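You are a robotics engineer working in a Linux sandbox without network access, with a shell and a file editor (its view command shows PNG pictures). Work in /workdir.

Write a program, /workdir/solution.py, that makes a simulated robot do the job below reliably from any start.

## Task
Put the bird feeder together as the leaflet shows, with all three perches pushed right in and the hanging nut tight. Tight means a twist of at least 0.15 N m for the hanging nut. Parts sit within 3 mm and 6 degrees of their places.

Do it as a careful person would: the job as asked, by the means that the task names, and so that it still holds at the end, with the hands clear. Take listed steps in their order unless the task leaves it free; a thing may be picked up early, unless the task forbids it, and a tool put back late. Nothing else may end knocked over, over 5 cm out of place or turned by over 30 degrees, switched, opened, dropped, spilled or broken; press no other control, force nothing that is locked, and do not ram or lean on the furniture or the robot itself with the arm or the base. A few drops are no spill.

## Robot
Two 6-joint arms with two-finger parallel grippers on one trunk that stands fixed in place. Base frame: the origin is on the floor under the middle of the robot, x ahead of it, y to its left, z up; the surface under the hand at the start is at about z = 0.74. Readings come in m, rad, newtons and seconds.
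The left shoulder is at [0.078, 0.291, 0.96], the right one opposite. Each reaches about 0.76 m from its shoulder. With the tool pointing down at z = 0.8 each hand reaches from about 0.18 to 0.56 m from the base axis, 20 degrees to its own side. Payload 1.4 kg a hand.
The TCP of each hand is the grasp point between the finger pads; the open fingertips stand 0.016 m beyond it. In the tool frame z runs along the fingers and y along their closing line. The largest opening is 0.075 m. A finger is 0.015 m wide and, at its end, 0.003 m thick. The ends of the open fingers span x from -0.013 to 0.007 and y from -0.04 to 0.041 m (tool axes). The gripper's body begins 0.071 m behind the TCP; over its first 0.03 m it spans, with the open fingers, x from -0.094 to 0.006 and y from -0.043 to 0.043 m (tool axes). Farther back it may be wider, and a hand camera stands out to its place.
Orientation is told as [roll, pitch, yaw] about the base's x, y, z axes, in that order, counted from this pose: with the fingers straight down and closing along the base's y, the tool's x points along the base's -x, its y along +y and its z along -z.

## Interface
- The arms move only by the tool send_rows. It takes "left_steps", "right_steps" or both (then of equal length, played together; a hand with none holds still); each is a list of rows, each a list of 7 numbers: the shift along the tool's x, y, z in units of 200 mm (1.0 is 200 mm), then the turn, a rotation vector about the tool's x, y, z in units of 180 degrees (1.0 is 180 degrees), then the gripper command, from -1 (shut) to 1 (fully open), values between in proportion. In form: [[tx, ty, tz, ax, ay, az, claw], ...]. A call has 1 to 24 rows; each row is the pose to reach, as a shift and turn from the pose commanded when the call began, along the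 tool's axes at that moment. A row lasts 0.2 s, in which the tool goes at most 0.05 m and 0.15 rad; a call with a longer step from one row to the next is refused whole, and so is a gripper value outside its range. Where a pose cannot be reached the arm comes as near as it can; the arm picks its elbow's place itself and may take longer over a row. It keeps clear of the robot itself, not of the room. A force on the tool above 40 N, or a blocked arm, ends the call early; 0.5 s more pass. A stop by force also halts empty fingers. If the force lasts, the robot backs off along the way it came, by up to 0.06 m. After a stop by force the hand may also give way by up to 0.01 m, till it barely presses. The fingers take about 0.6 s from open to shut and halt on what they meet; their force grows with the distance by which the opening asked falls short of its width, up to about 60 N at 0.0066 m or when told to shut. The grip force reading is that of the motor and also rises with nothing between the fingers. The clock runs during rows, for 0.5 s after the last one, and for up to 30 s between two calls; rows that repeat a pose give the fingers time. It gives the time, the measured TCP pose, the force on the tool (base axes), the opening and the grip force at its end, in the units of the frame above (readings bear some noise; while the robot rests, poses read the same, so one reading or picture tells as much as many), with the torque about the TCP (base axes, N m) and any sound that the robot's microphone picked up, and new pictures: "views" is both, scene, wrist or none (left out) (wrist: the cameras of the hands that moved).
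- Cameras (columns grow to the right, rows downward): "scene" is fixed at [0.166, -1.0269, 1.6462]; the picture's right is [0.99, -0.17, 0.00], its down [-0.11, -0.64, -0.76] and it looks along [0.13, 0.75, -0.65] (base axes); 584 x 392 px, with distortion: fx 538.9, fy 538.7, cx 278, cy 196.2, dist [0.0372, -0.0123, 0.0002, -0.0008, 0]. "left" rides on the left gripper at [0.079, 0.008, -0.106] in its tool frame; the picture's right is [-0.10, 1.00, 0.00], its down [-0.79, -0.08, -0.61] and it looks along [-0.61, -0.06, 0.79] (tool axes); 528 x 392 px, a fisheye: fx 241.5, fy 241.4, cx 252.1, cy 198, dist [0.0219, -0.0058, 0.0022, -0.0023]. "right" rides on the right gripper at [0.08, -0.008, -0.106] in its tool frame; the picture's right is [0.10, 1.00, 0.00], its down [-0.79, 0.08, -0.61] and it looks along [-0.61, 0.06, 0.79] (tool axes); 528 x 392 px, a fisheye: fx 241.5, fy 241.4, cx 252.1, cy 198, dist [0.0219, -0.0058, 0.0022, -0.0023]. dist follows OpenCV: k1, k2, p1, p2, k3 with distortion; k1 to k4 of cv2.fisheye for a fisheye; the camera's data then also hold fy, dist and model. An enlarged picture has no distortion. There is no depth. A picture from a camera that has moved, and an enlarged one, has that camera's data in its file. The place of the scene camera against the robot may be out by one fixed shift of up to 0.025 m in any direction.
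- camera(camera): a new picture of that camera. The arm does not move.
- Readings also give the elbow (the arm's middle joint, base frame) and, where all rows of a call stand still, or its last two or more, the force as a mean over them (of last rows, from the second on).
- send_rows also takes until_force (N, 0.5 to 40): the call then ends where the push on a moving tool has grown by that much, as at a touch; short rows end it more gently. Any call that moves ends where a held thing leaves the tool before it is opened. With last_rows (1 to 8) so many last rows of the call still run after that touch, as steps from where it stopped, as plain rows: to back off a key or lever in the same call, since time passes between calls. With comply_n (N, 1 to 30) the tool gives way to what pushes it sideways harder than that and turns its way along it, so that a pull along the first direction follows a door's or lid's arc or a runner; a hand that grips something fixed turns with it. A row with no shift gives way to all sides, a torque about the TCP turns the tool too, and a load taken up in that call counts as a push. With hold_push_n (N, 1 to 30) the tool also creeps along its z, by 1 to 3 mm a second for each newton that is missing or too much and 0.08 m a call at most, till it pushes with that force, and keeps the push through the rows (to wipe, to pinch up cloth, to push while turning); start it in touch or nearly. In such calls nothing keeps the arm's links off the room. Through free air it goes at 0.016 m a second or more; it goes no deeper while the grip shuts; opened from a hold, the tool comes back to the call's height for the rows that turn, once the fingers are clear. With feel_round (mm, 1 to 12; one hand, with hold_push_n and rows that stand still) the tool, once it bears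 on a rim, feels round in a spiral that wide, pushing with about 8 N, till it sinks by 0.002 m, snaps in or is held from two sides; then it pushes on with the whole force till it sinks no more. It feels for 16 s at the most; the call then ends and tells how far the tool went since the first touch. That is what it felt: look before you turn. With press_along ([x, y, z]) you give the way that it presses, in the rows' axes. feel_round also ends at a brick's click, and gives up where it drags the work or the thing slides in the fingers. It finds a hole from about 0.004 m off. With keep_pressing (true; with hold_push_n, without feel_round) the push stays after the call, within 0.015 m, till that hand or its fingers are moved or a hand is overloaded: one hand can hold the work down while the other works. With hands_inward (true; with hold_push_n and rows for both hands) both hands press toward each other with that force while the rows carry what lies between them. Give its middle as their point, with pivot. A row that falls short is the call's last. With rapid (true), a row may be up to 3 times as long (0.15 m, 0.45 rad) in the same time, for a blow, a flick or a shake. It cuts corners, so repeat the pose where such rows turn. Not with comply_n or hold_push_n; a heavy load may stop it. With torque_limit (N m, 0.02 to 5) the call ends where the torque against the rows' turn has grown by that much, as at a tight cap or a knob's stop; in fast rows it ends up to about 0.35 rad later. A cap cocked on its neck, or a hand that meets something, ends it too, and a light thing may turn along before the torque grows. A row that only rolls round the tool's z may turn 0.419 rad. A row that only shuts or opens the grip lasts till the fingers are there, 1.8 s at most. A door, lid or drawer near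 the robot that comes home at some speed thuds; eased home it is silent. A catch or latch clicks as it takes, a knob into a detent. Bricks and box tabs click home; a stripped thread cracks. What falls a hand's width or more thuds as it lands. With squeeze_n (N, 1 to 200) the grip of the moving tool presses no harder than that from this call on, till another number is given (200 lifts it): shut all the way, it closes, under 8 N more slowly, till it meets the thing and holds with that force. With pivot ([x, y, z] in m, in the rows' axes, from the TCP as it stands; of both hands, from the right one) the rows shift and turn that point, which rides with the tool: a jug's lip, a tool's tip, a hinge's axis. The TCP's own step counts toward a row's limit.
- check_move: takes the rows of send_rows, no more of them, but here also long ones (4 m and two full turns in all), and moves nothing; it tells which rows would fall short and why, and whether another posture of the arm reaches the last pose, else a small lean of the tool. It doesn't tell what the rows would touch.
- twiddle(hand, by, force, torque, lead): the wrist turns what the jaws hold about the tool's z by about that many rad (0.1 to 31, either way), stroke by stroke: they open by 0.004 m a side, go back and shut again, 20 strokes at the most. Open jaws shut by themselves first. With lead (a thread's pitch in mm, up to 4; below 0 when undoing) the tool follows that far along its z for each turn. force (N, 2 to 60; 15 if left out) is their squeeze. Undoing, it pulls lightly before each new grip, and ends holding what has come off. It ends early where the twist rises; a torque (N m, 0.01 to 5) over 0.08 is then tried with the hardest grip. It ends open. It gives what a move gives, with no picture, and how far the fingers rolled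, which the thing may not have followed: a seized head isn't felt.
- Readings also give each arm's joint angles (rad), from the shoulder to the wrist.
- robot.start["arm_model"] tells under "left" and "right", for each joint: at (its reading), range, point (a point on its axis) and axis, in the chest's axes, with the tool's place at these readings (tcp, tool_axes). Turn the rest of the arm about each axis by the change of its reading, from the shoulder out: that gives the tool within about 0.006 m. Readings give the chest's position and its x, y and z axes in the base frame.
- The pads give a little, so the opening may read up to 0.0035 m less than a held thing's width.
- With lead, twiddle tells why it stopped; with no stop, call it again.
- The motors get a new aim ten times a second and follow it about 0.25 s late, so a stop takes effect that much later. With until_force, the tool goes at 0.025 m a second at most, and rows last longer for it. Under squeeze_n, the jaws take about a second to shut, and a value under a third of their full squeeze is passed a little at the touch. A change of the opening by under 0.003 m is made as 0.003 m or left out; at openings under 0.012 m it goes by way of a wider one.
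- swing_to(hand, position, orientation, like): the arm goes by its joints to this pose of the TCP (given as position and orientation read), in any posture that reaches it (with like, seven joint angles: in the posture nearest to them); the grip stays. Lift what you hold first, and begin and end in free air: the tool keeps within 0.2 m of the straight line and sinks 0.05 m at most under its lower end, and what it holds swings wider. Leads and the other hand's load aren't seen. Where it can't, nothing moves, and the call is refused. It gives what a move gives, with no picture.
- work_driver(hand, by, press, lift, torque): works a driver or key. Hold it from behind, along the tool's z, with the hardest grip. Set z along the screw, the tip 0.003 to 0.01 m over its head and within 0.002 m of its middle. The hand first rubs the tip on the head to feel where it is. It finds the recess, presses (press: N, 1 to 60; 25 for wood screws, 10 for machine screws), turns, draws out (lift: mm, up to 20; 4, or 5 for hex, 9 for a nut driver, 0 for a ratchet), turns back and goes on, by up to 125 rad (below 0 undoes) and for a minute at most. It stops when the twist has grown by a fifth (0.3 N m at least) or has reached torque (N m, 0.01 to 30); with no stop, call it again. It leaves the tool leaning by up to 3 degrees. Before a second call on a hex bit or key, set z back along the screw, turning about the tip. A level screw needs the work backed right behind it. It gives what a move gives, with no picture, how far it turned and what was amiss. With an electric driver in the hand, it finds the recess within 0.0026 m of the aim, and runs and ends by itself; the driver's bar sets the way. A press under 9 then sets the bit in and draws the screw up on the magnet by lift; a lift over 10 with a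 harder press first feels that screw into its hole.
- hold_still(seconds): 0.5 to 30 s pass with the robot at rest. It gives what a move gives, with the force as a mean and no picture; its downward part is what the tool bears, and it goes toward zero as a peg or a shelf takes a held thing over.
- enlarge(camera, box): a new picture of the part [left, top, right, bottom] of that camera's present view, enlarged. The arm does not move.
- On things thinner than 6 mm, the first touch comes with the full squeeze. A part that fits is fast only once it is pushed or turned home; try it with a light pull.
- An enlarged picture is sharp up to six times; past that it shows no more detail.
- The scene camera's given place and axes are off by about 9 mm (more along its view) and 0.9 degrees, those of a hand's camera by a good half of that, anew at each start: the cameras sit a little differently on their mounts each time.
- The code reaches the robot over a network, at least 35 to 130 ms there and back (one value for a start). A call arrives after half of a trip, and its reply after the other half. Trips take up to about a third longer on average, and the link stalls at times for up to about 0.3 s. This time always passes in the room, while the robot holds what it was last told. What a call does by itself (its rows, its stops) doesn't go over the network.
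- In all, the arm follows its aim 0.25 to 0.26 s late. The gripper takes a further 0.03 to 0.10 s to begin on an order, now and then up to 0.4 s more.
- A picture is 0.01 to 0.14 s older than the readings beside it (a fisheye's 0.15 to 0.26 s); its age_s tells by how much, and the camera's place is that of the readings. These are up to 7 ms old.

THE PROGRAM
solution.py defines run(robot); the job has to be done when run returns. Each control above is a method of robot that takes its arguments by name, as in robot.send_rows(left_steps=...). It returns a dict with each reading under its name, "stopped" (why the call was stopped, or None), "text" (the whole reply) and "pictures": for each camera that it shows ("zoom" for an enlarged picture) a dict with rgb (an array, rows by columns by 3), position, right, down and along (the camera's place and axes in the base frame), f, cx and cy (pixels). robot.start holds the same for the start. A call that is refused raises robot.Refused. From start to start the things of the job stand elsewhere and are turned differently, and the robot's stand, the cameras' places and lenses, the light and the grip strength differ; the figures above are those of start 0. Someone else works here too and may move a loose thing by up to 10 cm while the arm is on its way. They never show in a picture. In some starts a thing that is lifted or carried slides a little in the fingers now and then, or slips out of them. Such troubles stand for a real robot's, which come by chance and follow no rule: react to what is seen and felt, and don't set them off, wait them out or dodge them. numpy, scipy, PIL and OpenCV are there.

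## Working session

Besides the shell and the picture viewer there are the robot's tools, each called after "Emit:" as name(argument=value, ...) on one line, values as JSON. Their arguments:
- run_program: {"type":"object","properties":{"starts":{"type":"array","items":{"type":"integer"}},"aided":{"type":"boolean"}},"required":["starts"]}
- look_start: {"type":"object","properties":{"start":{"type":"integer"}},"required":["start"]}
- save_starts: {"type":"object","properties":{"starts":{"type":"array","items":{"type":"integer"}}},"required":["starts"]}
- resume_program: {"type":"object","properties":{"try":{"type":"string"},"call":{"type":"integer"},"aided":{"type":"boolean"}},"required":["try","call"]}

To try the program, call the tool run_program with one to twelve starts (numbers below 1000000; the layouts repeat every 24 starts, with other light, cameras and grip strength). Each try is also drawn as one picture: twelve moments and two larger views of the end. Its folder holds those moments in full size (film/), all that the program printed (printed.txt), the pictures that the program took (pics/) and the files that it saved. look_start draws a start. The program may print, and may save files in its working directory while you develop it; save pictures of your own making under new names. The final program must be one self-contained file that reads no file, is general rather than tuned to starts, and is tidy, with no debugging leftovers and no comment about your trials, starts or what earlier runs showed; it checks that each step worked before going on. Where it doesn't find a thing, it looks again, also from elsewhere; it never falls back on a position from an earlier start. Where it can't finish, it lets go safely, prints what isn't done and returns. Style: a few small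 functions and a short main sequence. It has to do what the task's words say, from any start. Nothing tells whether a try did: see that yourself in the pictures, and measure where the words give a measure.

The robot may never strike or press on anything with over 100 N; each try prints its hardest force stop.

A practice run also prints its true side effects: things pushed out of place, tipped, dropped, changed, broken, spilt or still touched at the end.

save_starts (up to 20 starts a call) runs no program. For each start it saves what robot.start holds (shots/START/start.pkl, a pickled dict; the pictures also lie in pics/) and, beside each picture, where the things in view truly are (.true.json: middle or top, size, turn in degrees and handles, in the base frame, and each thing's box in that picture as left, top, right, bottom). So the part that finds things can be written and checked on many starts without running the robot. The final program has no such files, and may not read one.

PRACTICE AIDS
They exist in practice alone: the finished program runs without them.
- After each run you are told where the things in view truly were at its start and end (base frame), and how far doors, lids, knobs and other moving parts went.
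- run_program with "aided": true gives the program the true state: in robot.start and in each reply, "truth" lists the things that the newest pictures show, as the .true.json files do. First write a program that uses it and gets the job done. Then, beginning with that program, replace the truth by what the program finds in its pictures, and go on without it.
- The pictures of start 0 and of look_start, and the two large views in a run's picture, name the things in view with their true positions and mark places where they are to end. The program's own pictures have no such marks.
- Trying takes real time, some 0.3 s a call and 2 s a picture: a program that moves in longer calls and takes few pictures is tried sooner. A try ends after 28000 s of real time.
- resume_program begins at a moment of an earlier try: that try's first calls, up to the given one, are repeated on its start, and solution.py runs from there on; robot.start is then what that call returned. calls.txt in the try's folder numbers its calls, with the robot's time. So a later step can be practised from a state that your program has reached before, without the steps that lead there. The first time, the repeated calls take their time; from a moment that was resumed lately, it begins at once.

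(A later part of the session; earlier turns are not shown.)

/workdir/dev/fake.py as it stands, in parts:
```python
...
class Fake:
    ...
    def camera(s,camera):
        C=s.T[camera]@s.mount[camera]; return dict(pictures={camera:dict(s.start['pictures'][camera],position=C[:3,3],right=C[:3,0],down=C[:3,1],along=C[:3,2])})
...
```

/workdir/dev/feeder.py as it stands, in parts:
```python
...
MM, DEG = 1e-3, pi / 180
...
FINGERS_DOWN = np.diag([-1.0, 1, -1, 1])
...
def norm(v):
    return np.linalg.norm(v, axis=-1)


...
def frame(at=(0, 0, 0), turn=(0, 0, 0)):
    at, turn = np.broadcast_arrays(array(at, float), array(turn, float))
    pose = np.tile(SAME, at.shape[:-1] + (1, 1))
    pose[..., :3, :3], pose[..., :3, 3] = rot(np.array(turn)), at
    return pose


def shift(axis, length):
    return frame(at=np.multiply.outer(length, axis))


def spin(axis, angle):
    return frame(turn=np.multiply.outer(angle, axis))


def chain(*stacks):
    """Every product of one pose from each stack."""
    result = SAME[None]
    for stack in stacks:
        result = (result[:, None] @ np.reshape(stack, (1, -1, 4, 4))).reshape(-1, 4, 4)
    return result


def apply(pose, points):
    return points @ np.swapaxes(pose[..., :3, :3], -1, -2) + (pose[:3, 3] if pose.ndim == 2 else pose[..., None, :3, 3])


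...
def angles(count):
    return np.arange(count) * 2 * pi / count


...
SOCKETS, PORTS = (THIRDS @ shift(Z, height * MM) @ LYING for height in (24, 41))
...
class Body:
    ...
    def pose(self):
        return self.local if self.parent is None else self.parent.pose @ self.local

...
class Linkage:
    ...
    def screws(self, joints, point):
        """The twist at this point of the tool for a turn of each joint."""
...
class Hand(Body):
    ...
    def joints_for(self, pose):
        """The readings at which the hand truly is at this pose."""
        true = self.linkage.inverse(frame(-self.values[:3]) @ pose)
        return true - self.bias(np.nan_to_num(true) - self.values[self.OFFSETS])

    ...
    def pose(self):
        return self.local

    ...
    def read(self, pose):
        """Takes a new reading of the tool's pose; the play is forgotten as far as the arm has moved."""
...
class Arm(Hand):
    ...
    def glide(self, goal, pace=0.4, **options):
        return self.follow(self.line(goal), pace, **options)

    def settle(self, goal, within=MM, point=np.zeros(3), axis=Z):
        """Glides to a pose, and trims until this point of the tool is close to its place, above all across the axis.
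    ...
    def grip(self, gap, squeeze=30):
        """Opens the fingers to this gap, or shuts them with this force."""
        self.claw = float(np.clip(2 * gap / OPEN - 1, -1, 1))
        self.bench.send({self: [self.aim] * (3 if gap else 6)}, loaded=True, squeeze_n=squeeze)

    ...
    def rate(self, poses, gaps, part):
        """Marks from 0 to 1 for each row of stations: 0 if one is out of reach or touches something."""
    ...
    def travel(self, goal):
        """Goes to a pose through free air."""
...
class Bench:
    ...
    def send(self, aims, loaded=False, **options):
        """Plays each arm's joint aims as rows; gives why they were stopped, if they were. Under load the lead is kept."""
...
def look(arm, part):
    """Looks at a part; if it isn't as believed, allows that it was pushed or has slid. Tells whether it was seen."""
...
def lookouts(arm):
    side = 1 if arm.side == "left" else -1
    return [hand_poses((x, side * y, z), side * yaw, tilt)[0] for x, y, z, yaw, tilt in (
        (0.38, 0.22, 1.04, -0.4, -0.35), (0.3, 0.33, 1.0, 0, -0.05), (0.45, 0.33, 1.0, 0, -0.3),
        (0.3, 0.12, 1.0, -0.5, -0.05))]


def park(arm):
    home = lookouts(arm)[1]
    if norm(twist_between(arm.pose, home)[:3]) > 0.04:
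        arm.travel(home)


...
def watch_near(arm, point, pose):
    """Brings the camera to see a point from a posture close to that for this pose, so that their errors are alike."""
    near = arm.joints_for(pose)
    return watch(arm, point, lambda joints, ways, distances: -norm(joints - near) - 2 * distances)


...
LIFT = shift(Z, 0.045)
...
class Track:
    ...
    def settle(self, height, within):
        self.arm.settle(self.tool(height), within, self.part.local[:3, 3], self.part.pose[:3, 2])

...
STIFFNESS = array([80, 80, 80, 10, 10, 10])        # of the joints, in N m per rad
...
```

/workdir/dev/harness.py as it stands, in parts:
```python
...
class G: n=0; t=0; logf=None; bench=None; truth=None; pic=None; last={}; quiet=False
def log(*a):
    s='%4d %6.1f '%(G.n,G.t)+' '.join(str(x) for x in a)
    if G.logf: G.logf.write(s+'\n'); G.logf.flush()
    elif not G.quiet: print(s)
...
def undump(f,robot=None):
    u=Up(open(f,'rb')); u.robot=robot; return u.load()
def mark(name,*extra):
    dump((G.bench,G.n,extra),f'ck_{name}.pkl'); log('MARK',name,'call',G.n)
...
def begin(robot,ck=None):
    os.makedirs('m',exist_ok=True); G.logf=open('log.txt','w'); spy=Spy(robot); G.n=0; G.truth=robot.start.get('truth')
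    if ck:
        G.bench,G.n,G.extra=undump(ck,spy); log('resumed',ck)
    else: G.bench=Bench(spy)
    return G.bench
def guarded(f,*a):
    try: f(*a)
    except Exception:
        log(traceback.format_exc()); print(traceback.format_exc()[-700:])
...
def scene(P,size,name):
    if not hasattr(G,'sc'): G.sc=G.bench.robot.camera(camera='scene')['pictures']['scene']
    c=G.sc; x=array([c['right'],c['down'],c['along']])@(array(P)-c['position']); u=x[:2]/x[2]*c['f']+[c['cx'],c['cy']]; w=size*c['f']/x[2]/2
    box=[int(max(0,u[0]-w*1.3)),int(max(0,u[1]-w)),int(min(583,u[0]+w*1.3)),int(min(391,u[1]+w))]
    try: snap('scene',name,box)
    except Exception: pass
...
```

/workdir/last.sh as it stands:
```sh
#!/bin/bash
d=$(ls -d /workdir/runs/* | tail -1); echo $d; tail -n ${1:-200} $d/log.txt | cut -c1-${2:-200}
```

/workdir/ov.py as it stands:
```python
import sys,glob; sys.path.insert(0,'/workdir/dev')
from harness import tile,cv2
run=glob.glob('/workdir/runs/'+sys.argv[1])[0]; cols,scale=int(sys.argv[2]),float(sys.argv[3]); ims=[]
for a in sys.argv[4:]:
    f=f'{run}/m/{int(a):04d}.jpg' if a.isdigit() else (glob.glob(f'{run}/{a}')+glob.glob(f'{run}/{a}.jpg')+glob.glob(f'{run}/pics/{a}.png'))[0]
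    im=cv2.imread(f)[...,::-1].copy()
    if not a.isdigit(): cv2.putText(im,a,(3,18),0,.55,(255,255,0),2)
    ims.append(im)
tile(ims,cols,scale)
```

Emit:
resume_program(try="034_start9", call=196, aided=true)

```text
start 9: the program ran to its end; ended at 369 s after 27 calls; force stops 0; side effects: none; picture: runs/036_start9/film.png
truly, at the start (base frame, m): feeder dish middle [0.296, 0.043, 0.84], turned 131.0 degrees; seed cone middle [0.241, 0.199, 0.762], turned -175.0 degrees; port collar middle [0.27, 0.307, 0.778], turned 85.0 degrees; perch middle [0.308, -0.151, 0.763], turned -90.0 degrees; perch middle [0.309, -0.211, 0.763], turned -90.0 degrees; perch middle [0.309, -0.271, 0.763], turned -90.0 degrees; seed tube middle [0.372, 0.2, 0.791], turned -163.0 degrees; feeder roof middle [0.461, -0.164, 0.765], turned -109.0 degrees; hanging nut middle [0.42, -0.306, 0.758], turned -112.0 degrees; bird feeder parts board middle [0.376, 0.019, 0.751], turned -90.0 degrees; bird feeder leaflet middle [0.71, 0.114, 0.873], turned -103.0 degrees
truly, at the end (base frame, m): feeder dish middle [0.464, 0.032, 0.84], turned 25.0 degrees; port collar middle [0.47, 0.038, 0.792], turned 145.0 degrees; perch middle [0.494, -0.03, 0.785], turned 24.0 degrees; perch middle [0.309, -0.211, 0.763], turned -90.0 degrees; perch middle [0.309, -0.271, 0.763], turned -90.0 degrees; seed tube middle [0.372, 0.2, 0.791], turned -163.0 degrees; feeder roof middle [0.461, -0.164, 0.765], turned -109.0 degrees; hanging nut middle [0.42, -0.306, 0.758], turned -112.0 degrees; bird feeder parts board middle [0.376, 0.019, 0.751], turned -90.0 degrees; bird feeder leaflet middle [0.71, 0.114, 0.873], turned -103.0 degrees
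```

```bash
cd /workdir && ./last.sh 60 200
```

```text
/workdir/runs/036_start9
 196    0.0 resumed /workdir/runs/034_start9/ck_backed.pkl
 196    0.0 dict_values([array([ 0.51, -0.03, -0.07, -0.04, -0.18,  0.  ]), array([ 0.26, -0.12, -0.24, -0.13, -0.07,  0.03])])
 197    0.0    truth scene [464.  32. 840.] [493. -28. 787.] tip r 29.6 90 [0.779, 0.795] [0.469, 0.039, 0.792]
 198  342.5 F 3 -2.4759230416998492 4.232573146086145 h 27.6
 199  342.5    truth scene [464.  32. 840.] [493. -28. 787.] tip r 29.6 90 [0.779, 0.795] [0.469, 0.039, 0.792]
 200  344.3 F 8 -8.772092289094031 8.129185098223447 h 25.4
 201  344.3    truth scene [464.  32. 840.] [493. -28. 787.] tip r 29.6 90 [0.779, 0.795] [0.469, 0.039, 0.792]
 202  345.8 F 13 -12.562987603899606 14.208759727886859 h 23.2
 203  345.8    truth scene [464.  32. 840.] [492. -28. 787.] tip r 29.2 90 [0.779, 0.795] [0.469, 0.039, 0.792]
 204  347.3 F 18 -16.3635768296512 17.239408365443577 h 21.2
 205  347.3    truth scene [464.  32. 840.] [492. -29. 787.] tip r 30.1 90 [0.779, 0.795] [0.469, 0.039, 0.792]
 206  349.0 F 8 -8.282952829988448 9.069534915959734 h 25.6
 207  349.0    truth scene [464.  32. 840.] [492. -29. 787.] tip r 30.1 90 [0.779, 0.795] [0.469, 0.039, 0.792]
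 208  350.5 F 3 -2.157951354991861 3.1899450221789936 h 27.9
 209  350.5    truth scene [464.  32. 840.] [492. -29. 787.] tip r 30.1 90 [0.779, 0.795] [0.469, 0.039, 0.792]
 211  352.0    truth scene [464.  32. 840.] [494. -30. 785.] tip r 31.9 94 [0.774, 0.795] [0.47, 0.038, 0.792]
 213  353.9    truth scene [464.  32. 840.] [494. -30. 785.] tip r 31.9 94 [0.774, 0.795] [0.47, 0.038, 0.792]
 216  357.5    truth scene [464.  32. 840.] [494. -30. 785.] tip r 31.9 94 [0.774, 0.795] [0.47, 0.038, 0.792]
 219  366.4 see R dish ok agree 0.78 chi 4.5 size 130 [ 1.1 -2.6 -2.1 -0.4  0.1 -0. ] 0.4s
 220  366.4 see R collar NO agree 0.55 chi 4.3 size 200 [ 0.8  0.6 -0.1 -0.1  0.3 -0.3] 0.5s
 221  366.4 see R collar ok agree 0.68 chi 0.1 size 169 [ 0.5  0.5 -0.6 -0.4  1.1 -0.4] 0.5s
 222  366.4 see R perch ok agree 0.82 chi 3.4 size 174 [ 2.1  0.3  0.2  2.7  1.2 -0.8] 0.2s
 222  366.4 [-0.38  1.77 30.52  0.75  2.9   0.  ]
 223  366.4 MARK perch1 call 223
```

```bash
cd /workdir && python3 ov.py '036*' 3 .8 z0 221 222; ls runs/003_start1 runs/003_start1/pics | head -40
```

```text
runs/003_start1:
calls.txt
collar.png
dish.png
film
film.png
leaf.png
leaf1.png
leaf2.png
leaf3.png
leaf4.png
nut.png
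pics
printed.txt
solution.py

runs/003_start1/pics:
000_left.json
000_left.png
000_right.json
000_right.png
000_scene.json
000_scene.png
001_zoom.json
001_zoom.png
002_zoom.json
002_zoom.png
003_zoom.json
003_zoom.png
004_zoom.json
004_zoom.png
005_zoom.json
005_zoom.png
006_zoom.json
006_zoom.png
007_zoom.json
007_zoom.png
008_zoom.json
008_zoom.png
```

View /workdir/pics/m.png

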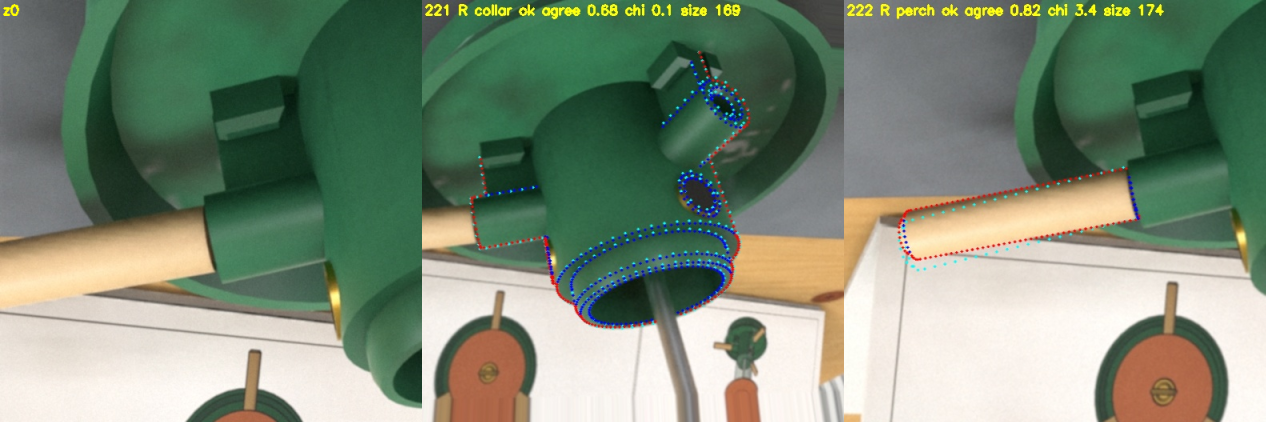

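```bash
cd /workdir && python3 ov.py '003*' 3 .95 leaf.png leaf1.png leaf2.png leaf3.png leaf4.png nut.png
```

```text
(no output)
```

View /workdir/pics/m.png

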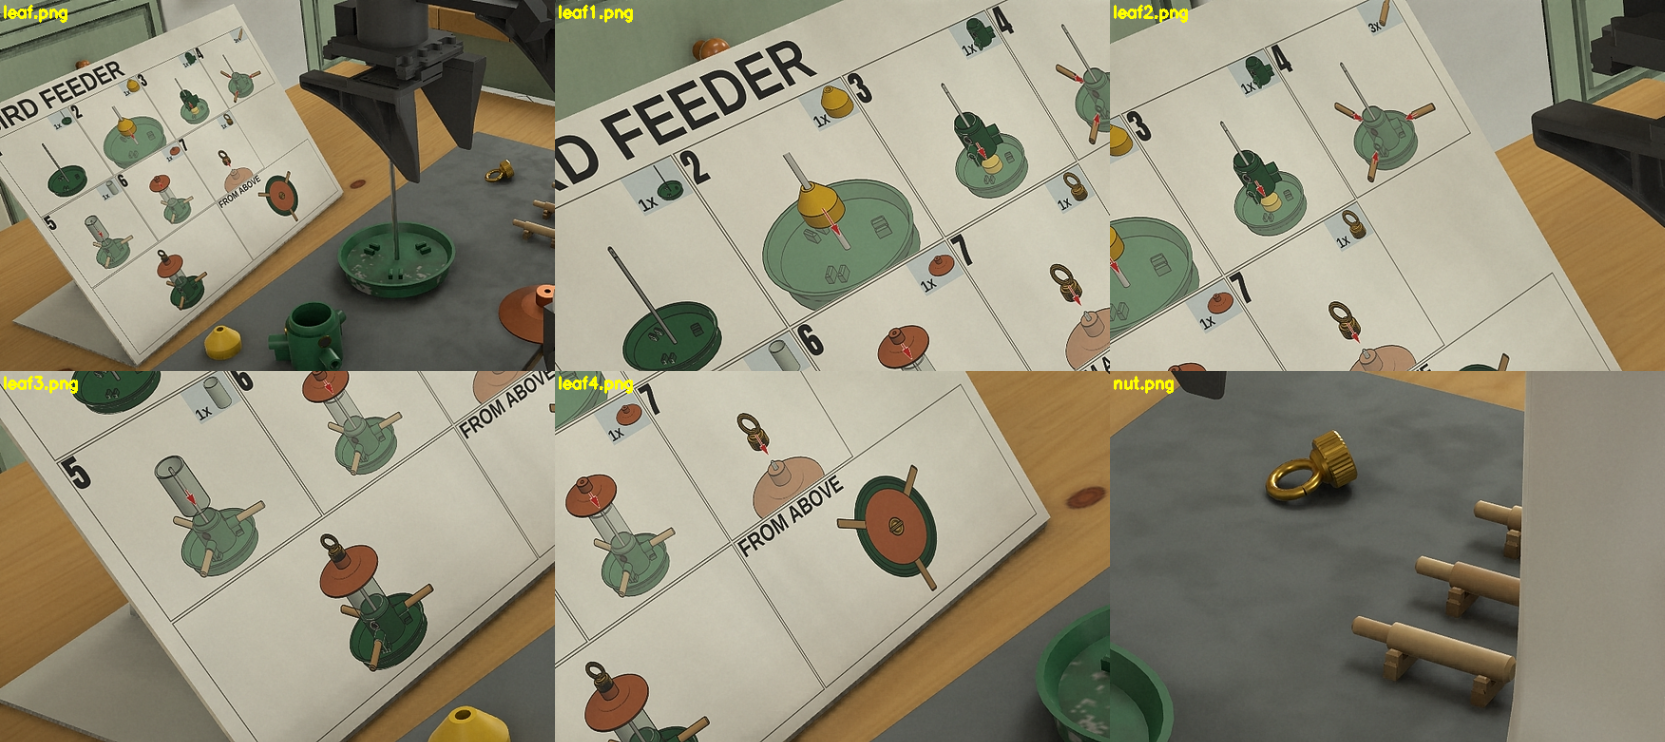

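```bash
cd /workdir && cat > t_push.py <<'EOF'
import sys; sys.path.insert(0,'/workdir/dev')
from harness import *
def pushers(arm,at,push,swings):
    # poses with the shut tips at `at`, fingers about along push
    base=frame(at,Z*np.arctan2(push[1],push[0]))
    P=chain(base,spin(Z,array(swings)*DEG),spin(Y,-array([40,50,55,60,65,70,75,80])*DEG),FINGERS_DOWN,spin(Z,angles(24)),shift(Z,-.016))
    ways=array([LIFT@shift(push,-.025),shift(push,-.014)])@P[:,None]
    m=arm.rate(ways,[0],None); P=P[m>0]; m=m[m>0]
    tau=arm.linkage.screws(arm.joints_for(P),Z*.016)[...,:3]@push
    soft=(tau**2/STIFFNESS).sum(1); i=np.argsort(soft)
    for k in i[:3]: log(arm.side,'mark %.2f'%m[k],'mm/N %.2f'%(soft[k]*1e3),tau[k],'z',P[k][:3,2])
    return P[i[0]]
if __name__=='__main__':
    b,n,e=undump('runs/036_start9/ck_perch1.pkl'); p=[p for p in b.perches if p.parent][0]
    S=b.collar.pose@min(SOCKETS,key=lambda s:norm(s[:3,2]-p.local[:3,2])); push=-S[:3,2]
    b.right.joints=b.right.joints_for(lookouts(b.right)[1]); b.right.gap=b.left.gap=0
    pushers(b.left,apply(S,Z*-.028),-push,(-20,-10,0,10,20)); pushers(b.right,apply(p.pose,Z*.074),push,(-20,-10,0,10,20))
EOF
python3 t_push.py
```

```text
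   0    0.0 left mark 0.38 mm/N 1.86 [ 0.27 -0.1  -0.18 -0.06  0.    0.02] z [ 0.21 -0.88 -0.42]
   0    0.0 left mark 0.60 mm/N 1.94 [ 0.27 -0.1  -0.18 -0.07  0.    0.02] z [ 0.21 -0.88 -0.42]
   0    0.0 left mark 0.59 mm/N 2.01 [ 0.27 -0.1  -0.19 -0.07 -0.01  0.02] z [ 0.2  -0.84 -0.5 ]
   0    0.0 right mark 0.49 mm/N 4.01 [ 0.51  0.05  0.08  0.04 -0.07 -0.02] z [-0.18  0.74 -0.64]
   0    0.0 right mark 0.39 mm/N 4.49 [ 0.51  0.04  0.07  0.04 -0.1  -0.02] z [-0.15  0.62 -0.77]
   0    0.0 right mark 0.44 mm/N 4.57 [ 0.51  0.04  0.07  0.04 -0.1  -0.02] z [-0.15  0.62 -0.77]
```

```bash
cd /workdir && cat > solution.py <<'EOF'
import sys; sys.path.insert(0,'/workdir/dev'); sys.path.insert(0,'/workdir')
from harness import *
from t_push import pushers
def truth(b):
    for cam in ('scene','right'):
        b.robot.camera(camera=cam)
        T={}
        for t in G.truth if isinstance(G.truth,list) else G.truth['things']: T.setdefault(t['name'],[]).append(t)
        if 'feeder dish' in T and 'perch' in T:
            d=array(T['feeder dish'][0]['centre']); p=min(T['perch'],key=lambda t:norm(array(t['centre'])-d))
            log('   truth',cam,d*1e3,array(p['centre'])*1e3,'tip r %.1f'%(norm((p['centre']-d)[:2])*1e3-37),p['tilt'],p['foot_top_z'],T.get('port collar',[{}])[0].get('centre'))
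            return
def go(b):
    arm=b.right; holder=b.left; G.moves=False; p=[p for p in b.perches if p.parent][0]
    socket=min(SOCKETS,key=lambda s:norm(s[:3,2]-p.local[:3,2])); S=b.collar.pose@socket; push=-S[:3,2]
    arm.grip(0); park(arm)
    for a,part,at,way in ((holder,b.collar,Z*-.028,-push),(arm,p,Z*.074,push)):
        B=b.collar.pose@socket if a is holder else p.pose
        P=inv(part.pose)@pushers(a,apply(B,at),way,(-20,-10,0,10,20))
        watch_near(a,part.middle,part.pose@P); look(a,b.dish); look(a,b.collar); look(a,p)
        a.travel(LIFT@shift(way,-.025)@part.pose@P); look(a,b.collar); look(a,p); a.settle(shift(way,-.012)@part.pose@P,1.5*MM); look(a,b.collar); look(a,p)
        a.settle(shift(way,-.004)@part.pose@P,1*MM,Z*.016,way); a.glide(shift(way,-.001)@part.pose@P,.2)
    mark('pinched'); scene(b.collar.middle,.25,'s0')
    q={a:a.joints for a in b.arms}; base={a:a.aim for a in b.arms}
    tau={arm:arm.linkage.screws(q[arm],Z*.016)[:,:3]@push,holder:-holder.linkage.screws(q[holder],Z*.016)[:,:3]@push}; log(tau.values())
    def press(f,g):
        aims={a:base[a]+x*tau[a]/STIFFNESS for a,x in ((arm,f),(holder,g))}; n=int(max(abs(aims[a]-a.aim).max() for a in aims)/.04)+2
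        s=b.send({a:np.linspace(a.aim,aims[a],n+1)[[*range(1,n+1),n]] for a in aims},True)
        log('F',f,arm.force@push,holder.force@push,'R',((arm.joints-q[arm])*1e3).round(),'L',((holder.joints-q[holder])*1e3).round()); truth(b); return s
    truth(b)
    for f in (3,10,16,22,26,30,34,37,20,8,0):
        if press(f,f): break
        if f==22: scene(b.collar.middle,.25,'s1')
    arm.aim=arm.joints; holder.aim=holder.joints
    arm.glide(shift(push,-.015)@arm.pose,.3); truth(b)
def run(robot):
    b=begin(robot,'/workdir/runs/036_start9/ck_perch1.pkl'); guarded(go,b)
EOF
```

```text
(no output)
```

Emit:
resume_program(try="036_start9", call=223, aided=true)

```text
start 9: the program ran to its end; ended at 434 s after 65 calls; force stops 0; side effects: none; picture: runs/037_start9/film.png
truly, at the start (base frame, m): feeder dish middle [0.296, 0.043, 0.84], turned 131.0 degrees; seed cone middle [0.241, 0.199, 0.762], turned -175.0 degrees; port collar middle [0.27, 0.307, 0.778], turned 85.0 degrees; perch middle [0.308, -0.151, 0.763], turned -90.0 degrees; perch middle [0.309, -0.211, 0.763], turned -90.0 degrees; perch middle [0.309, -0.271, 0.763], turned -90.0 degrees; seed tube middle [0.372, 0.2, 0.791], turned -163.0 degrees; feeder roof middle [0.461, -0.164, 0.765], turned -109.0 degrees; hanging nut middle [0.42, -0.306, 0.758], turned -112.0 degrees; bird feeder parts board middle [0.376, 0.019, 0.751], turned -90.0 degrees; bird feeder leaflet middle [0.71, 0.114, 0.873], turned -103.0 degrees
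truly, at the end (base frame, m): feeder dish middle [0.494, -0.001, 0.84], turned 36.0 degrees; port collar middle [0.497, 0.007, 0.792], turned 157.0 degrees; perch middle [0.538, -0.059, 0.783], turned 29.0 degrees; perch middle [0.309, -0.211, 0.763], turned -90.0 degrees; perch middle [0.309, -0.271, 0.763], turned -90.0 degrees; seed tube middle [0.372, 0.2, 0.791], turned -163.0 degrees; feeder roof middle [0.447, -0.155, 0.765], turned -108.0 degrees; hanging nut middle [0.421, -0.306, 0.758], turned -112.0 degrees; bird feeder parts board middle [0.376, 0.019, 0.751], turned -90.0 degrees; bird feeder leaflet middle [0.71, 0.114, 0.873], turned -103.0 degrees
```

```bash
cd /workdir && ./last.sh 70 200
```

```text
/workdir/runs/037_start9
 223    0.0 resumed /workdir/runs/036_start9/ck_perch1.pkl
 225  374.9 left mark 0.38 mm/N 1.86 [ 0.27 -0.1  -0.18 -0.06  0.    0.02] z [ 0.21 -0.88 -0.42]
 225  374.9 left mark 0.60 mm/N 1.94 [ 0.27 -0.1  -0.18 -0.07  0.    0.02] z [ 0.21 -0.88 -0.42]
 225  374.9 left mark 0.59 mm/N 2.01 [ 0.27 -0.1  -0.19 -0.07 -0.01  0.02] z [ 0.2  -0.84 -0.5 ]
 227  379.6 see L dish ok agree 0.86 chi 6.4 size 200 [-3.1  0.2 -1.3  0.1 -0.  -0.1] 0.4s
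 228  379.6 see L collar ok agree 0.80 chi 16.3 size 200 [-0.4 -1.2  0.4  0.7 -1.  -0.2] 0.6s
 229  379.6 see L perch NO agree 0.00 chi 0.0 size 149 [ 0.  0.  0. -0. -0. -0.] 0.1s
 230  379.6 see L perch NO agree 0.00 chi 0.0 size 150 [0. 0. 0. 0. 0. 0.] 0.1s
 232  383.4 see L collar ok agree 0.81 chi 4.8 size 200 [-0.4 -1.2 -0.3  0.2 -0.4 -0.2] 0.7s
 233  383.4 see L perch ok agree 0.63 chi 0.2 size 196 [-0.3 -0.1  0.1  0.2  0.1  0.3] 0.2s
 238  389.5 see L collar ok agree 0.75 chi 4.5 size 200 [ 1.3  1.1 -0.   0.1 -0.4  0.1] 0.7s
 239  389.5 see L perch NO agree 0.00 chi 0.0 size 200 [-0.1 -0.   0.1  0.   0.   0.1] 0.1s
 240  389.5 see L perch NO agree 0.00 chi 10.6 size 200 [-1.6  2.8 -9.1 12.1  5.3 -0.7] 0.2s
 244  395.1 right mark 0.47 mm/N 4.01 [ 0.51  0.05  0.08  0.04 -0.07 -0.02] z [-0.18  0.74 -0.64]
 244  395.1 right mark 0.50 mm/N 4.49 [ 0.51  0.04  0.07  0.04 -0.1  -0.02] z [-0.15  0.62 -0.77]
 244  395.1 right mark 0.43 mm/N 4.57 [ 0.51  0.04  0.07  0.04 -0.1  -0.02] z [-0.15  0.62 -0.77]
 246  400.2 see R dish ok agree 0.95 chi 12.9 size 176 [-2.8  3.2  1.3  0.4  0.5  0.2] 0.3s
 247  400.2 see R collar ok agree 0.65 chi 8.5 size 200 [-0.4  0.5  0.3 -0.1 -0.1  0.4] 0.5s
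 248  400.2 see R perch ok agree 0.83 chi 3.8 size 173 [-1.4 -0.7  0.8  0.6 -0.   1.4] 0.2s
 250  404.2 see R collar ok agree 0.75 chi 6.6 size 200 [ 1.4 -2.1 -0.2 -0.1 -0.4 -0.1] 0.6s
 251  404.2 see R perch NO agree 0.45 chi 1.1 size 200 [ 0.2 -0.5  0.8  0.1 -0.   0.2] 0.2s
 252  404.2 see R perch ok agree 0.65 chi 2.3 size 191 [ 1.2 -2.4  1.8  2.8 -7.7 -0.1] 0.3s
 255  409.7 see R collar ok agree 0.77 chi 6.7 size 191 [-1.1  1.6  0.9  0.2 -0.4  0.3] 0.7s
 256  409.7 see R perch ok agree 0.75 chi 2.4 size 200 [-0.2 -0.  -0.1 -1.6  0.8  0.2] 0.2s
 260  415.0 MARK pinched call 260
 262  415.0 dict_values([array([ 0.51,  0.05,  0.08,  0.04, -0.07, -0.02]), array([ 0.27, -0.1 , -0.18, -0.06,  0.  ,  0.02])])
 263  415.0    truth scene [464.  32. 840.] [494. -30. 785.] tip r 31.9 94 [0.775, 0.795] [0.47, 0.038, 0.792]
 264  416.6 F 3 -3.264577898263573 2.608805639034322 R [ 3. -3. -0.  6. -5. -0.] L [ 2.  1. -1.  1.  3. -2.]
 265  416.6    truth scene [464.  32. 840.] [494. -29. 785.] tip r 31.0 93 [0.775, 0.794] [0.47, 0.038, 0.792]
 266  418.1 F 10 -9.73948307821193 10.55643599275438 R [  8.  -3.  -9.  26. -11.  -6.] L [ 4.  2. -4. -0.  0. -3.]
 267  418.1    truth scene [464.  32. 840.] [494. -29. 786.] tip r 31.0 91 [0.778, 0.794] [0.47, 0.038, 0.792]
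 268  419.6 F 16 -1.4261275196175571 7.827433599629451 R [104.  -6.  -2.  79. -85. -27.] L [ 37.  -1. -20. -52.   9.  17.]
 269  419.6    truth scene [469.  17. 840.] [500. -44. 785.] tip r 31.4 94 [0.774, 0.795] [0.475, 0.023, 0.792]
 270  421.2 F 22 -6.586955638369917 11.602082913933002 R [ 107.  -12.   21.   75. -103.  -25.] L [ 38.  -0. -22. -53.   5.  17.]
 271  421.2    truth scene [469.  17. 840.] [500. -44. 785.] tip r 31.4 94 [0.774, 0.795] [0.475, 0.023, 0.792]
 273  422.6 F 26 -0.40251116384125335 5.1080875179444565 R [ 165.  -12.   21.  119. -156.  -44.] L [  68.    1.  -47. -122.    8.   31.]
 274  422.6    truth scene [477.   8. 840.] [505. -59. 781.] tip r 35.6 102 [0.766, 0.796] [0.487, 0.01, 0.798]
 275  423.9 F 30 0.9791104112923136 7.594955301802385 R [ 190.   -8.   24.  142. -203.  -61.] L [  78.   -7.  -55. -171.    6.   54.]
 276  423.9    truth scene [478.   7. 840.] [504. -64. 779.] tip r 38.6 107 [0.76, 0.797] [0.488, 0.004, 0.802]
 277  425.4 F 34 0.4102709904481268 7.862931949665183 R [ 215.   -8.   29.  145. -227.  -63.] L [  85.  -20.  -58. -193.    2.   61.]
 278  425.4    truth scene [479.   3. 841.] [504. -66. 778.] tip r 36.4 108 [0.758, 0.797] [0.489, 0.002, 0.804]
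 279  426.8 F 37 -2.219095039307448 7.670335343914457 R [ 230.   -4.   29.  163. -250.  -76.] L [  96.  -28.  -75. -211.   -2.   67.]
 280  426.8    truth scene [479.   4. 841.] [502. -67. 778.] tip r 37.6 108 [0.759, 0.797] [0.489, 0.002, 0.804]
 281  428.6 F 20 2.458471864962175 -0.9996708020135653 R [ 149.   -4.   19.  113. -177.  -48.] L [  75.  -27.  -65. -148.    1.   47.]
 282  428.6    truth scene [478.   6. 840.] [504. -65. 779.] tip r 38.6 105 [0.762, 0.796] [0.489, 0.006, 0.8]
 283  430.4 F 8 1.117611784211523 -0.4230715545625052 R [  64.  -10.    6.   81. -104.  -29.] L [ 35. -11. -30. -54.   4.  20.]
 284  430.4    truth scene [494.  -1. 840.] [540. -62. 779.] tip r 39.4 106 [0.761, 0.796] [0.506, 0.002, 0.8]
 285  431.9 F 0 -0.6849324377741289 -0.045745033850153875 R [  7.  -8.  -6.  22. -19. -16.] L [  9.  -4. -14.  -2.   5.   3.]
 286  431.9    truth scene [494.  -1. 840.] [538. -59. 783.] tip r 35.8 97 [0.77, 0.795] [0.497, 0.007, 0.792]
 288  433.6    truth scene [494.  -1. 840.] [538. -59. 783.] tip r 35.8 97 [0.77, 0.795] [0.497, 0.007, 0.792]
```

```bash
cd /workdir && cat > t_push.py <<'EOF'
import sys; sys.path.insert(0,'/workdir/dev')
from harness import *
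def pushers(arm,at,push,swings,rolls,gaps,part,back,tip=.016):
    base=frame(at,Z*np.arctan2(push[1],push[0]))
    P=chain(base,spin(Z,array(swings)*DEG),spin(Y,-array([40,45,50,55,60,65])*DEG),FINGERS_DOWN,spin(Z,array(rolls)*DEG),shift(Z,-tip))
    ways=array([LIFT@shift(push,-.025),shift(push,-back)])@P[:,None]
    m=arm.rate(ways,gaps,part); P=P[m>0]; m=m[m>0]
    tau=arm.linkage.screws(arm.joints_for(P),Z*tip)[...,:3]@push
    soft=(tau**2/STIFFNESS).sum(1); i=np.argsort(soft)
    for k in i[:3]: log(arm.side,'mark %.2f'%m[k],'mm/N %.2f'%(soft[k]*1e3),tau[k],'z',P[k][:3,2],'x',P[k][:3,0])
    return P[i[0]]
if __name__=='__main__':
    b,n,e=undump('runs/036_start9/ck_perch1.pkl'); p=[p for p in b.perches if p.parent][0]
    S=b.collar.pose@min(SOCKETS,key=lambda s:norm(s[:3,2]-p.local[:3,2])); push=-S[:3,2]
    b.right.joints=b.right.joints_for(lookouts(b.right)[1]); b.right.gap=b.left.gap=0
    pushers(b.left,apply(S,Z*-.028),-push,(0,),(0,180,20,-20,160,200),[.012],None,.014); pushers(b.right,apply(p.pose,Z*.058),push,(0,),(0,180,15,-15,165,195),[.012,.025],p,0,.008)
    b.roof.known=False; pushers(b.right,apply(p.pose,Z*.058),push,(0,),(0,180,15,-15,165,195),[.012,.025],p,0,.008)
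EOF
python3 t_push.py
```

```text
Traceback (most recent call last):
  File "/workdir/t_push.py", line 16, in <module>
    pushers(b.left,apply(S,Z*-.028),-push,(0,),(0,180,20,-20,160,200),[.012],None,.014); pushers(b.right,apply(p.pose,Z*.058),push,(0,),(0,180,15,-15,165,195),[.012,.025],p,0,.008)
    ~~~~~~~^^^^^^^^^^^^^^^^^^^^^^^^^^^^^^^^^^^^^^^^^^^^^^^^^^^^^^^^^^^^^^^^^^^^^^^^^^^^
  File "/workdir/t_push.py", line 11, in pushers
    return P[i[0]]
             ~^^^
IndexError: index 0 is out of bounds for axis 0 with size 0
```

```bash
cd /workdir && python3 - <<'EOF'
import sys; sys.path.insert(0,'dev')
from t_push import *
b,n,e=undump('runs/036_start9/ck_perch1.pkl'); p=[p for p in b.perches if p.parent][0]
S=b.collar.pose@min(SOCKETS,key=lambda s:norm(s[:3,2]-p.local[:3,2])); push=-S[:3,2]
b.right.joints=b.right.joints_for(lookouts(b.right)[1]); b.right.gap=b.left.gap=0
for args in ((b.left,apply(S,Z*-.028),-push,(0,10,-10),range(0,360,15),[.01],None,.014),(b.right,apply(p.pose,Z*.058),push,(0,),(0,180,15,-15,165,195,30,-30,150,210),[.012,.025],p,0,.008)):
    try: pushers(*args)
    except IndexError: print('none')
b.roof.known=False
pushers(*args)
EOF
```

```text
   0    0.0 left mark 0.33 mm/N 1.86 [ 0.27 -0.1  -0.18 -0.06  0.    0.02] z [ 0.21 -0.88 -0.42] x [-0.79 -0.41  0.45]
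   0    0.0 left mark 0.56 mm/N 1.94 [ 0.27 -0.1  -0.18 -0.07  0.    0.02] z [ 0.21 -0.88 -0.42] x [-0.91 -0.33  0.23]
   0    0.0 left mark 0.37 mm/N 2.01 [ 0.27 -0.1  -0.19 -0.07 -0.01  0.02] z [ 0.2  -0.84 -0.5 ] x [-0.6  -0.51  0.61]
   0    0.0 right mark 0.21 mm/N 4.05 [ 0.51  0.04  0.05  0.03 -0.08 -0.01] z [-0.28  0.65 -0.71] x [0.21 0.76 0.61]
   0    0.0 right mark 0.65 mm/N 4.30 [ 0.51  0.03  0.05  0.03 -0.09 -0.02] z [-0.26  0.59 -0.77] x [0.19 0.81 0.56]
   0    0.0 right mark 0.32 mm/N 4.05 [ 0.51  0.04  0.05  0.03 -0.08 -0.01] z [-0.28  0.65 -0.71] x [0.21 0.76 0.61]
   0    0.0 right mark 0.74 mm/N 4.30 [ 0.51  0.03  0.05  0.03 -0.09 -0.02] z [-0.26  0.59 -0.77] x [0.19 0.81 0.56]
```

```bash
cd /workdir && python3 - <<'EOF'
s=open('solution.py').read()
i=s.index('def go(b)'); j=s.index("    mark('pinched')")
s=s[:i]+'''def go(b):
    arm=b.right; holder=b.left; G.moves=False; p=[p for p in b.perches if p.parent][0]
    socket=min(SOCKETS,key=lambda s:norm(s[:3,2]-p.local[:3,2])); S=b.collar.pose@socket; push=-S[:3,2]
    arm.grip(.024); park(arm)
    for a,part,way in ((holder,b.collar,-push),(arm,p,push)):
        if a is holder: P=pushers(a,apply(S,Z*-.028),way,(0,10,-10),range(0,360,15),[0],None,.014)
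        else: P=pushers(a,apply(p.pose,Z*.058),push,(0,),(0,180,15,-15,165,195),[.012,.024],p,0,.008)
        P=inv(part.pose)@P
        watch_near(a,part.middle,part.pose@P); look(a,b.dish); look(a,b.collar); look(a,p)
        a.travel(LIFT@shift(way,-.025)@part.pose@P); look(a,b.collar); look(a,p)
        if a is holder:
            a.settle(shift(way,-.012)@part.pose@P,1.5*MM); look(a,b.collar)
            a.settle(shift(way,-.004)@part.pose@P,1*MM,Z*.016,way); a.glide(shift(way,-.001)@part.pose@P,.2)
        else:
            a.settle(shift(Z,.02)@part.pose@P,1.5*MM); look(a,p); a.settle(part.pose@P,1*MM); a.grip(0,60); log(a.gap)
'''+s[j:]
s=s.replace("tau={arm:arm.linkage.screws(q[arm],Z*.016)[:,:3]@push","tau={arm:arm.linkage.screws(q[arm],Z*.008)[:,:3]@push")
s=s.replace("""    arm.aim=arm.joints; holder.aim=holder.joints
    arm.glide(shift(push,-.015)@arm.pose,.3); truth(b)""","""    press(-2,1); press(-4,1)""")
s=s.replace("for f in (3,10,16,22,26,30,34,37,20,8,0)","for f in (3,10,16,20,24,28,32,36,24,12,3,0)")
open('solution.py','w').write(s)
EOF
```

```text
(no output)
```

Emit:
resume_program(try="036_start9", call=223, aided=true)

```text
start 9: the program ran to its end; ended at 390 s after 16 calls; force stops 0; side effects: none; picture: runs/038_start9/film.png
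truly, at the start (base frame, m): feeder dish middle [0.296, 0.043, 0.84], turned 131.0 degrees; seed cone middle [0.241, 0.199, 0.762], turned -175.0 degrees; port collar middle [0.27, 0.307, 0.778], turned 85.0 degrees; perch middle [0.308, -0.151, 0.763], turned -90.0 degrees; perch middle [0.309, -0.211, 0.763], turned -90.0 degrees; perch middle [0.309, -0.271, 0.763], turned -90.0 degrees; seed tube middle [0.372, 0.2, 0.791], turned -163.0 degrees; feeder roof middle [0.461, -0.164, 0.765], turned -109.0 degrees; hanging nut middle [0.42, -0.306, 0.758], turned -112.0 degrees; bird feeder parts board middle [0.376, 0.019, 0.751], turned -90.0 degrees; bird feeder leaflet middle [0.71, 0.114, 0.873], turned -103.0 degrees
truly, at the end (base frame, m): feeder dish middle [0.464, 0.032, 0.84], turned 25.0 degrees; port collar middle [0.47, 0.038, 0.792], turned 145.0 degrees; perch middle [0.494, -0.03, 0.785], turned 24.0 degrees; perch middle [0.309, -0.211, 0.763], turned -90.0 degrees; perch middle [0.309, -0.271, 0.763], turned -90.0 degrees; seed tube middle [0.372, 0.2, 0.791], turned -163.0 degrees; feeder roof middle [0.461, -0.164, 0.765], turned -109.0 degrees; hanging nut middle [0.42, -0.306, 0.758], turned -112.0 degrees; bird feeder parts board middle [0.376, 0.019, 0.751], turned -90.0 degrees; bird feeder leaflet middle [0.71, 0.114, 0.873], turned -103.0 degrees; sponge middle [0.535, -0.655, 0.896]; coffee bean beaker middle [0.39, -0.75, 0.92], turned 90.0 degrees
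Traceback (most recent call last):
  File "/workdir/dev/harness.py", line 83, in guarded
    try: f(*a)
         ~^^^^
  File "solution.py", line 19, in go
    else: P=pushers(a,apply(p.pose,Z*.058),push,(0,),(0,180,15,-15,165,195),[.012,.024],p,0,.008)
            ~~~~~~~^^^^^^^^^^^^^^^^^^^^^^^^^^^^^^^^^^^^^^^^^^^^^^^^^^^^^^^^^^^^^^^^^^^^^^^^^^^^^^
  File "/workdir/t_push.py", line 11, in pushers
    return P[i[0]]
             ~^^^
IndexError: index 0 is out of bounds for axis 0 with size 0
```

```bash
cd /workdir && ./last.sh 70 200 | grep -v ' see '
```

```text
/workdir/runs/038_start9
 223    0.0 resumed /workdir/runs/036_start9/ck_perch1.pkl
 225  373.7 left mark 0.38 mm/N 1.86 [ 0.27 -0.1  -0.18 -0.06  0.    0.02] z [ 0.21 -0.88 -0.42] x [-0.79 -0.41  0.45]
 225  373.7 left mark 0.60 mm/N 1.94 [ 0.27 -0.1  -0.18 -0.07  0.    0.02] z [ 0.21 -0.88 -0.42] x [-0.91 -0.33  0.23]
 225  373.7 left mark 0.59 mm/N 2.01 [ 0.27 -0.1  -0.19 -0.07 -0.01  0.02] z [ 0.2  -0.84 -0.5 ] x [-0.6  -0.51  0.61]
 239  390.1 Traceback (most recent call last):
  File "/workdir/dev/harness.py", line 83, in guarded
    try: f(*a)
         ~^^^^
  File "solution.py", line 19, in go
    else: P=pushers(a,apply(p.pose,Z*.058),push,(0,),(0,180,15,-15,165,195),[.012,.024],p,0,.008)
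            ~~~~~~~^^^^^^^^^^^^^^^^^^^^^^^^^^^^^^^^^^^^^^^^^^^^^^^^^^^^^^^^^^^^^^^^^^^^^^^^^^^^^^
  File "/workdir/t_push.py", line 11, in pushers
    return P[i[0]]
             ~^^^
IndexError: index 0 is out of bounds for axis 0 with size 0
```

```bash
cd /workdir && python3 - <<'EOF'
import sys; sys.path.insert(0,'dev')
from t_push import *
b,n,e=undump('runs/036_start9/ck_perch1.pkl'); p=[p for p in b.perches if p.parent][0]
S=b.collar.pose@min(SOCKETS,key=lambda s:norm(s[:3,2]-p.local[:3,2])); push=-S[:3,2]
b.right.joints=b.right.joints_for(lookouts(b.right)[1]); b.right.gap=b.left.gap=0
P=pushers(b.right,apply(p.pose,Z*.058),push,(0,),(0,180,15,-15,165,195),[.012,.024],p,0,.008)
b.right.joints=b.right.joints_for(P)
pushers(b.left,apply(S,Z*-.028),-push,(0,10,-10),range(0,360,15),[0],None,.014)
EOF
sed -i 's/((holder,b.collar,-push),(arm,p,push))/((arm,p,push),(holder,b.collar,-push))/' solution.py
```

```text
Traceback (most recent call last):
  File "<stdin>", line 6, in <module>
  File "/workdir/t_push.py", line 11, in pushers
    return P[i[0]]
             ~^^^
IndexError: index 0 is out of bounds for axis 0 with size 0
```

```bash
cd /workdir && python3 - <<'EOF'
import sys; sys.path.insert(0,'dev')
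from t_push import *
b,n,e=undump('runs/036_start9/ck_perch1.pkl'); p=[p for p in b.perches if p.parent][0]
S=b.collar.pose@min(SOCKETS,key=lambda s:norm(s[:3,2]-p.local[:3,2])); push=-S[:3,2]
b.right.joints=b.right.joints_for(lookouts(b.right)[1]); b.right.gap=b.left.gap=0
P=pushers(b.right,apply(p.pose,Z*.058),push,(0,),(0,180,15,-15,165,195,30,-30,150,210),[.012,.024],p,0,.008)
b.right.joints=b.right.joints_for(P)
pushers(b.left,apply(S,Z*-.028),-push,(0,10,-10),range(0,360,15),[0],None,.014)
EOF
sed -i 's/(0,180,15,-15,165,195)/(0,180,15,-15,165,195,30,-30,150,210)/' solution.py
```

```text
   0    0.0 right mark 0.22 mm/N 4.05 [ 0.51  0.04  0.05  0.03 -0.08 -0.01] z [-0.28  0.65 -0.71] x [0.21 0.76 0.61]
   0    0.0 right mark 0.65 mm/N 4.30 [ 0.51  0.03  0.05  0.03 -0.09 -0.02] z [-0.26  0.59 -0.77] x [0.19 0.81 0.56]
   0    0.0 left mark 0.38 mm/N 1.86 [ 0.27 -0.1  -0.18 -0.06  0.    0.02] z [ 0.21 -0.88 -0.42] x [-0.79 -0.41  0.45]
   0    0.0 left mark 0.60 mm/N 1.94 [ 0.27 -0.1  -0.18 -0.07  0.    0.02] z [ 0.21 -0.88 -0.42] x [-0.91 -0.33  0.23]
   0    0.0 left mark 0.59 mm/N 2.01 [ 0.27 -0.1  -0.19 -0.07 -0.01  0.02] z [ 0.2  -0.84 -0.5 ] x [-0.6  -0.51  0.61]
```

Emit:
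resume_program(try="036_start9", call=223, aided=true)

```text
start 9: the program ran to its end; ended at 432 s after 62 calls; force stops 0; side effects: bf collar is still touched; bf perch0 is still touched; bf board is still touched; picture: runs/039_start9/film.png
truly, at the start (base frame, m): feeder dish middle [0.296, 0.043, 0.84], turned 131.0 degrees; seed cone middle [0.241, 0.199, 0.762], turned -175.0 degrees; port collar middle [0.27, 0.307, 0.778], turned 85.0 degrees; perch middle [0.308, -0.151, 0.763], turned -90.0 degrees; perch middle [0.309, -0.211, 0.763], turned -90.0 degrees; perch middle [0.309, -0.271, 0.763], turned -90.0 degrees; seed tube middle [0.372, 0.2, 0.791], turned -163.0 degrees; feeder roof middle [0.461, -0.164, 0.765], turned -109.0 degrees; hanging nut middle [0.42, -0.306, 0.758], turned -112.0 degrees; bird feeder parts board middle [0.376, 0.019, 0.751], turned -90.0 degrees; bird feeder leaflet middle [0.71, 0.114, 0.873], turned -103.0 degrees
truly, at the end (base frame, m): feeder dish middle [0.479, 0.041, 0.84], turned 9.0 degrees; port collar middle [0.487, 0.046, 0.792], turned 129.0 degrees; perch middle [0.488, -0.026, 0.786], turned 5.0 degrees; perch middle [0.309, -0.211, 0.763], turned -90.0 degrees; perch middle [0.309, -0.271, 0.763], turned -90.0 degrees; seed tube middle [0.372, 0.2, 0.791], turned -163.0 degrees; feeder roof middle [0.455, -0.166, 0.765], turned -108.0 degrees; hanging nut middle [0.421, -0.306, 0.758], turned -112.0 degrees; bird feeder parts board middle [0.377, 0.019, 0.751], turned -90.0 degrees; bird feeder leaflet middle [0.71, 0.114, 0.873], turned -103.0 degrees
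```

```bash
cd /workdir && ./last.sh 70 200 | grep -v ' see '
```

```text
/workdir/runs/039_start9
 223    0.0 resumed /workdir/runs/036_start9/ck_perch1.pkl
 225  373.7 right mark 0.22 mm/N 4.05 [ 0.51  0.04  0.05  0.03 -0.08 -0.01] z [-0.28  0.65 -0.71] x [0.21 0.76 0.61]
 225  373.7 right mark 0.66 mm/N 4.31 [ 0.51  0.03  0.05  0.03 -0.09 -0.02] z [-0.26  0.59 -0.77] x [0.19 0.81 0.56]
 240  392.6 0.0105
 240  392.6 left mark 0.35 mm/N 1.86 [ 0.27 -0.1  -0.18 -0.06  0.    0.02] z [ 0.21 -0.88 -0.42] x [-0.79 -0.41  0.45]
 240  392.6 left mark 0.58 mm/N 1.94 [ 0.27 -0.1  -0.18 -0.07  0.    0.02] z [ 0.21 -0.88 -0.42] x [-0.91 -0.33  0.23]
 240  392.6 left mark 0.55 mm/N 2.01 [ 0.27 -0.1  -0.19 -0.07 -0.01  0.02] z [ 0.2  -0.84 -0.5 ] x [-0.6  -0.51  0.61]
 262  418.0 MARK pinched call 262
 264  418.0 dict_values([array([ 0.5 ,  0.04,  0.05,  0.03, -0.08, -0.01]), array([ 0.28, -0.1 , -0.19, -0.06, -0.01,  0.01])])
 265  418.0    truth scene [479.  41. 840.] [489. -25. 786.] tip r 29.8 90 [0.778, 0.794] [0.486, 0.046, 0.792]
 266  419.5 F 3 -2.3445549377452375 5.653879690859842 R [  3.   2.   6.  -4. -16.  -1.] L [ 2.  0.  2. -5. -1.  4.]
 267  419.5    truth scene [479.  41. 840.] [488. -25. 786.] tip r 29.6 91 [0.777, 0.794] [0.486, 0.046, 0.792]
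 268  421.1 F 10 -8.49905363651744 12.244424395583561 R [  7.   3.   7.   1. -20.  -2.] L [  8.   0.   2.  -9. -14.  11.]
 269  421.1    truth scene [479.  41. 840.] [488. -25. 786.] tip r 29.6 91 [0.777, 0.794] [0.486, 0.046, 0.792]
 270  422.6 F 16 -13.557447767198349 17.639268009936455 R [ 11.  -2.  16.  -2. -22.   1.] L [ 11.   1.   3. -16. -21.  24.]
 271  422.6    truth scene [479.  41. 840.] [488. -25. 786.] tip r 29.6 91 [0.777, 0.794] [0.486, 0.046, 0.792]
 272  423.9 F 20 -16.966873888347205 22.35087176803597 R [ 13.  -1.  15.   0. -24.   2.] L [ 12.   0.   4. -17. -27.  34.]
 273  423.9    truth scene [479.  41. 840.] [488. -25. 786.] tip r 29.6 91 [0.778, 0.794] [0.486, 0.046, 0.792]
 274  425.2 F 24 -20.304393491080347 26.89282912918347 R [ 15.   6.   2.  14. -26.   1.] L [ 13.   1.   2. -21. -34.  40.]
 275  425.2    truth scene [479.  41. 840.] [488. -26. 786.] tip r 30.6 91 [0.778, 0.794] [0.486, 0.046, 0.792]
 276  426.5 F 28 -24.592134252965646 27.952418664712543 R [ 18.   0.  15.   4. -29.   6.] L [ 14.   1.   2. -25. -37.  46.]
 277  426.5    truth scene [479.  41. 840.] [488. -26. 786.] tip r 30.6 92 [0.777, 0.794] [0.486, 0.046, 0.792]
 278  427.9 F 32 -30.20665560103123 32.70011114522227 R [ 20.  -3.  20.   2. -32.   9.] L [ 15.   1.   0. -25. -39.  46.]
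 279  427.9    truth scene [479.  41. 840.] [488. -26. 786.] tip r 30.6 92 [0.777, 0.794] [0.486, 0.046, 0.792]
 280  429.1   reply send_rows stopped in row 3 (right hand): the arm was blocked (hand on something outside); the commanded pose is now the measured one ['stops so far: 1', 'stopped in row 3 (right ha
 280  429.1 F 36 -2.3726984337636314 3.1996271057157815 R [ 9. -7. 14.  4. -1. 10.] L [  7.  -1.   3. -10. -42.  38.]
 281  429.1    truth scene [479.  41. 840.] [488. -26. 786.] tip r 30.6 91 [0.778, 0.794] [0.486, 0.046, 0.792]
 282  430.6   reply send_rows None ['stops so far: 1']
 282  430.6 F -2 0.6078112945762704 3.4100263185754875 R [-2.  1.  4.  2. -7.  7.] L [  6.   3.   2. -15. -20.  22.]
 283  430.6    truth scene [479.  41. 840.] [488. -26. 786.] tip r 30.6 91 [0.777, 0.794] [0.487, 0.046, 0.792]
 284  431.9   reply send_rows None ['stops so far: 1']
 284  431.9 F -4 1.0613976597072678 2.205095226916727 R [-4.  5. -3.  6. -9.  4.] L [  6.   3.   2. -15. -19.  22.]
 285  431.9    truth scene [479.  41. 840.] [488. -26. 786.] tip r 30.6 92 [0.777, 0.794] [0.487, 0.046, 0.792]
```

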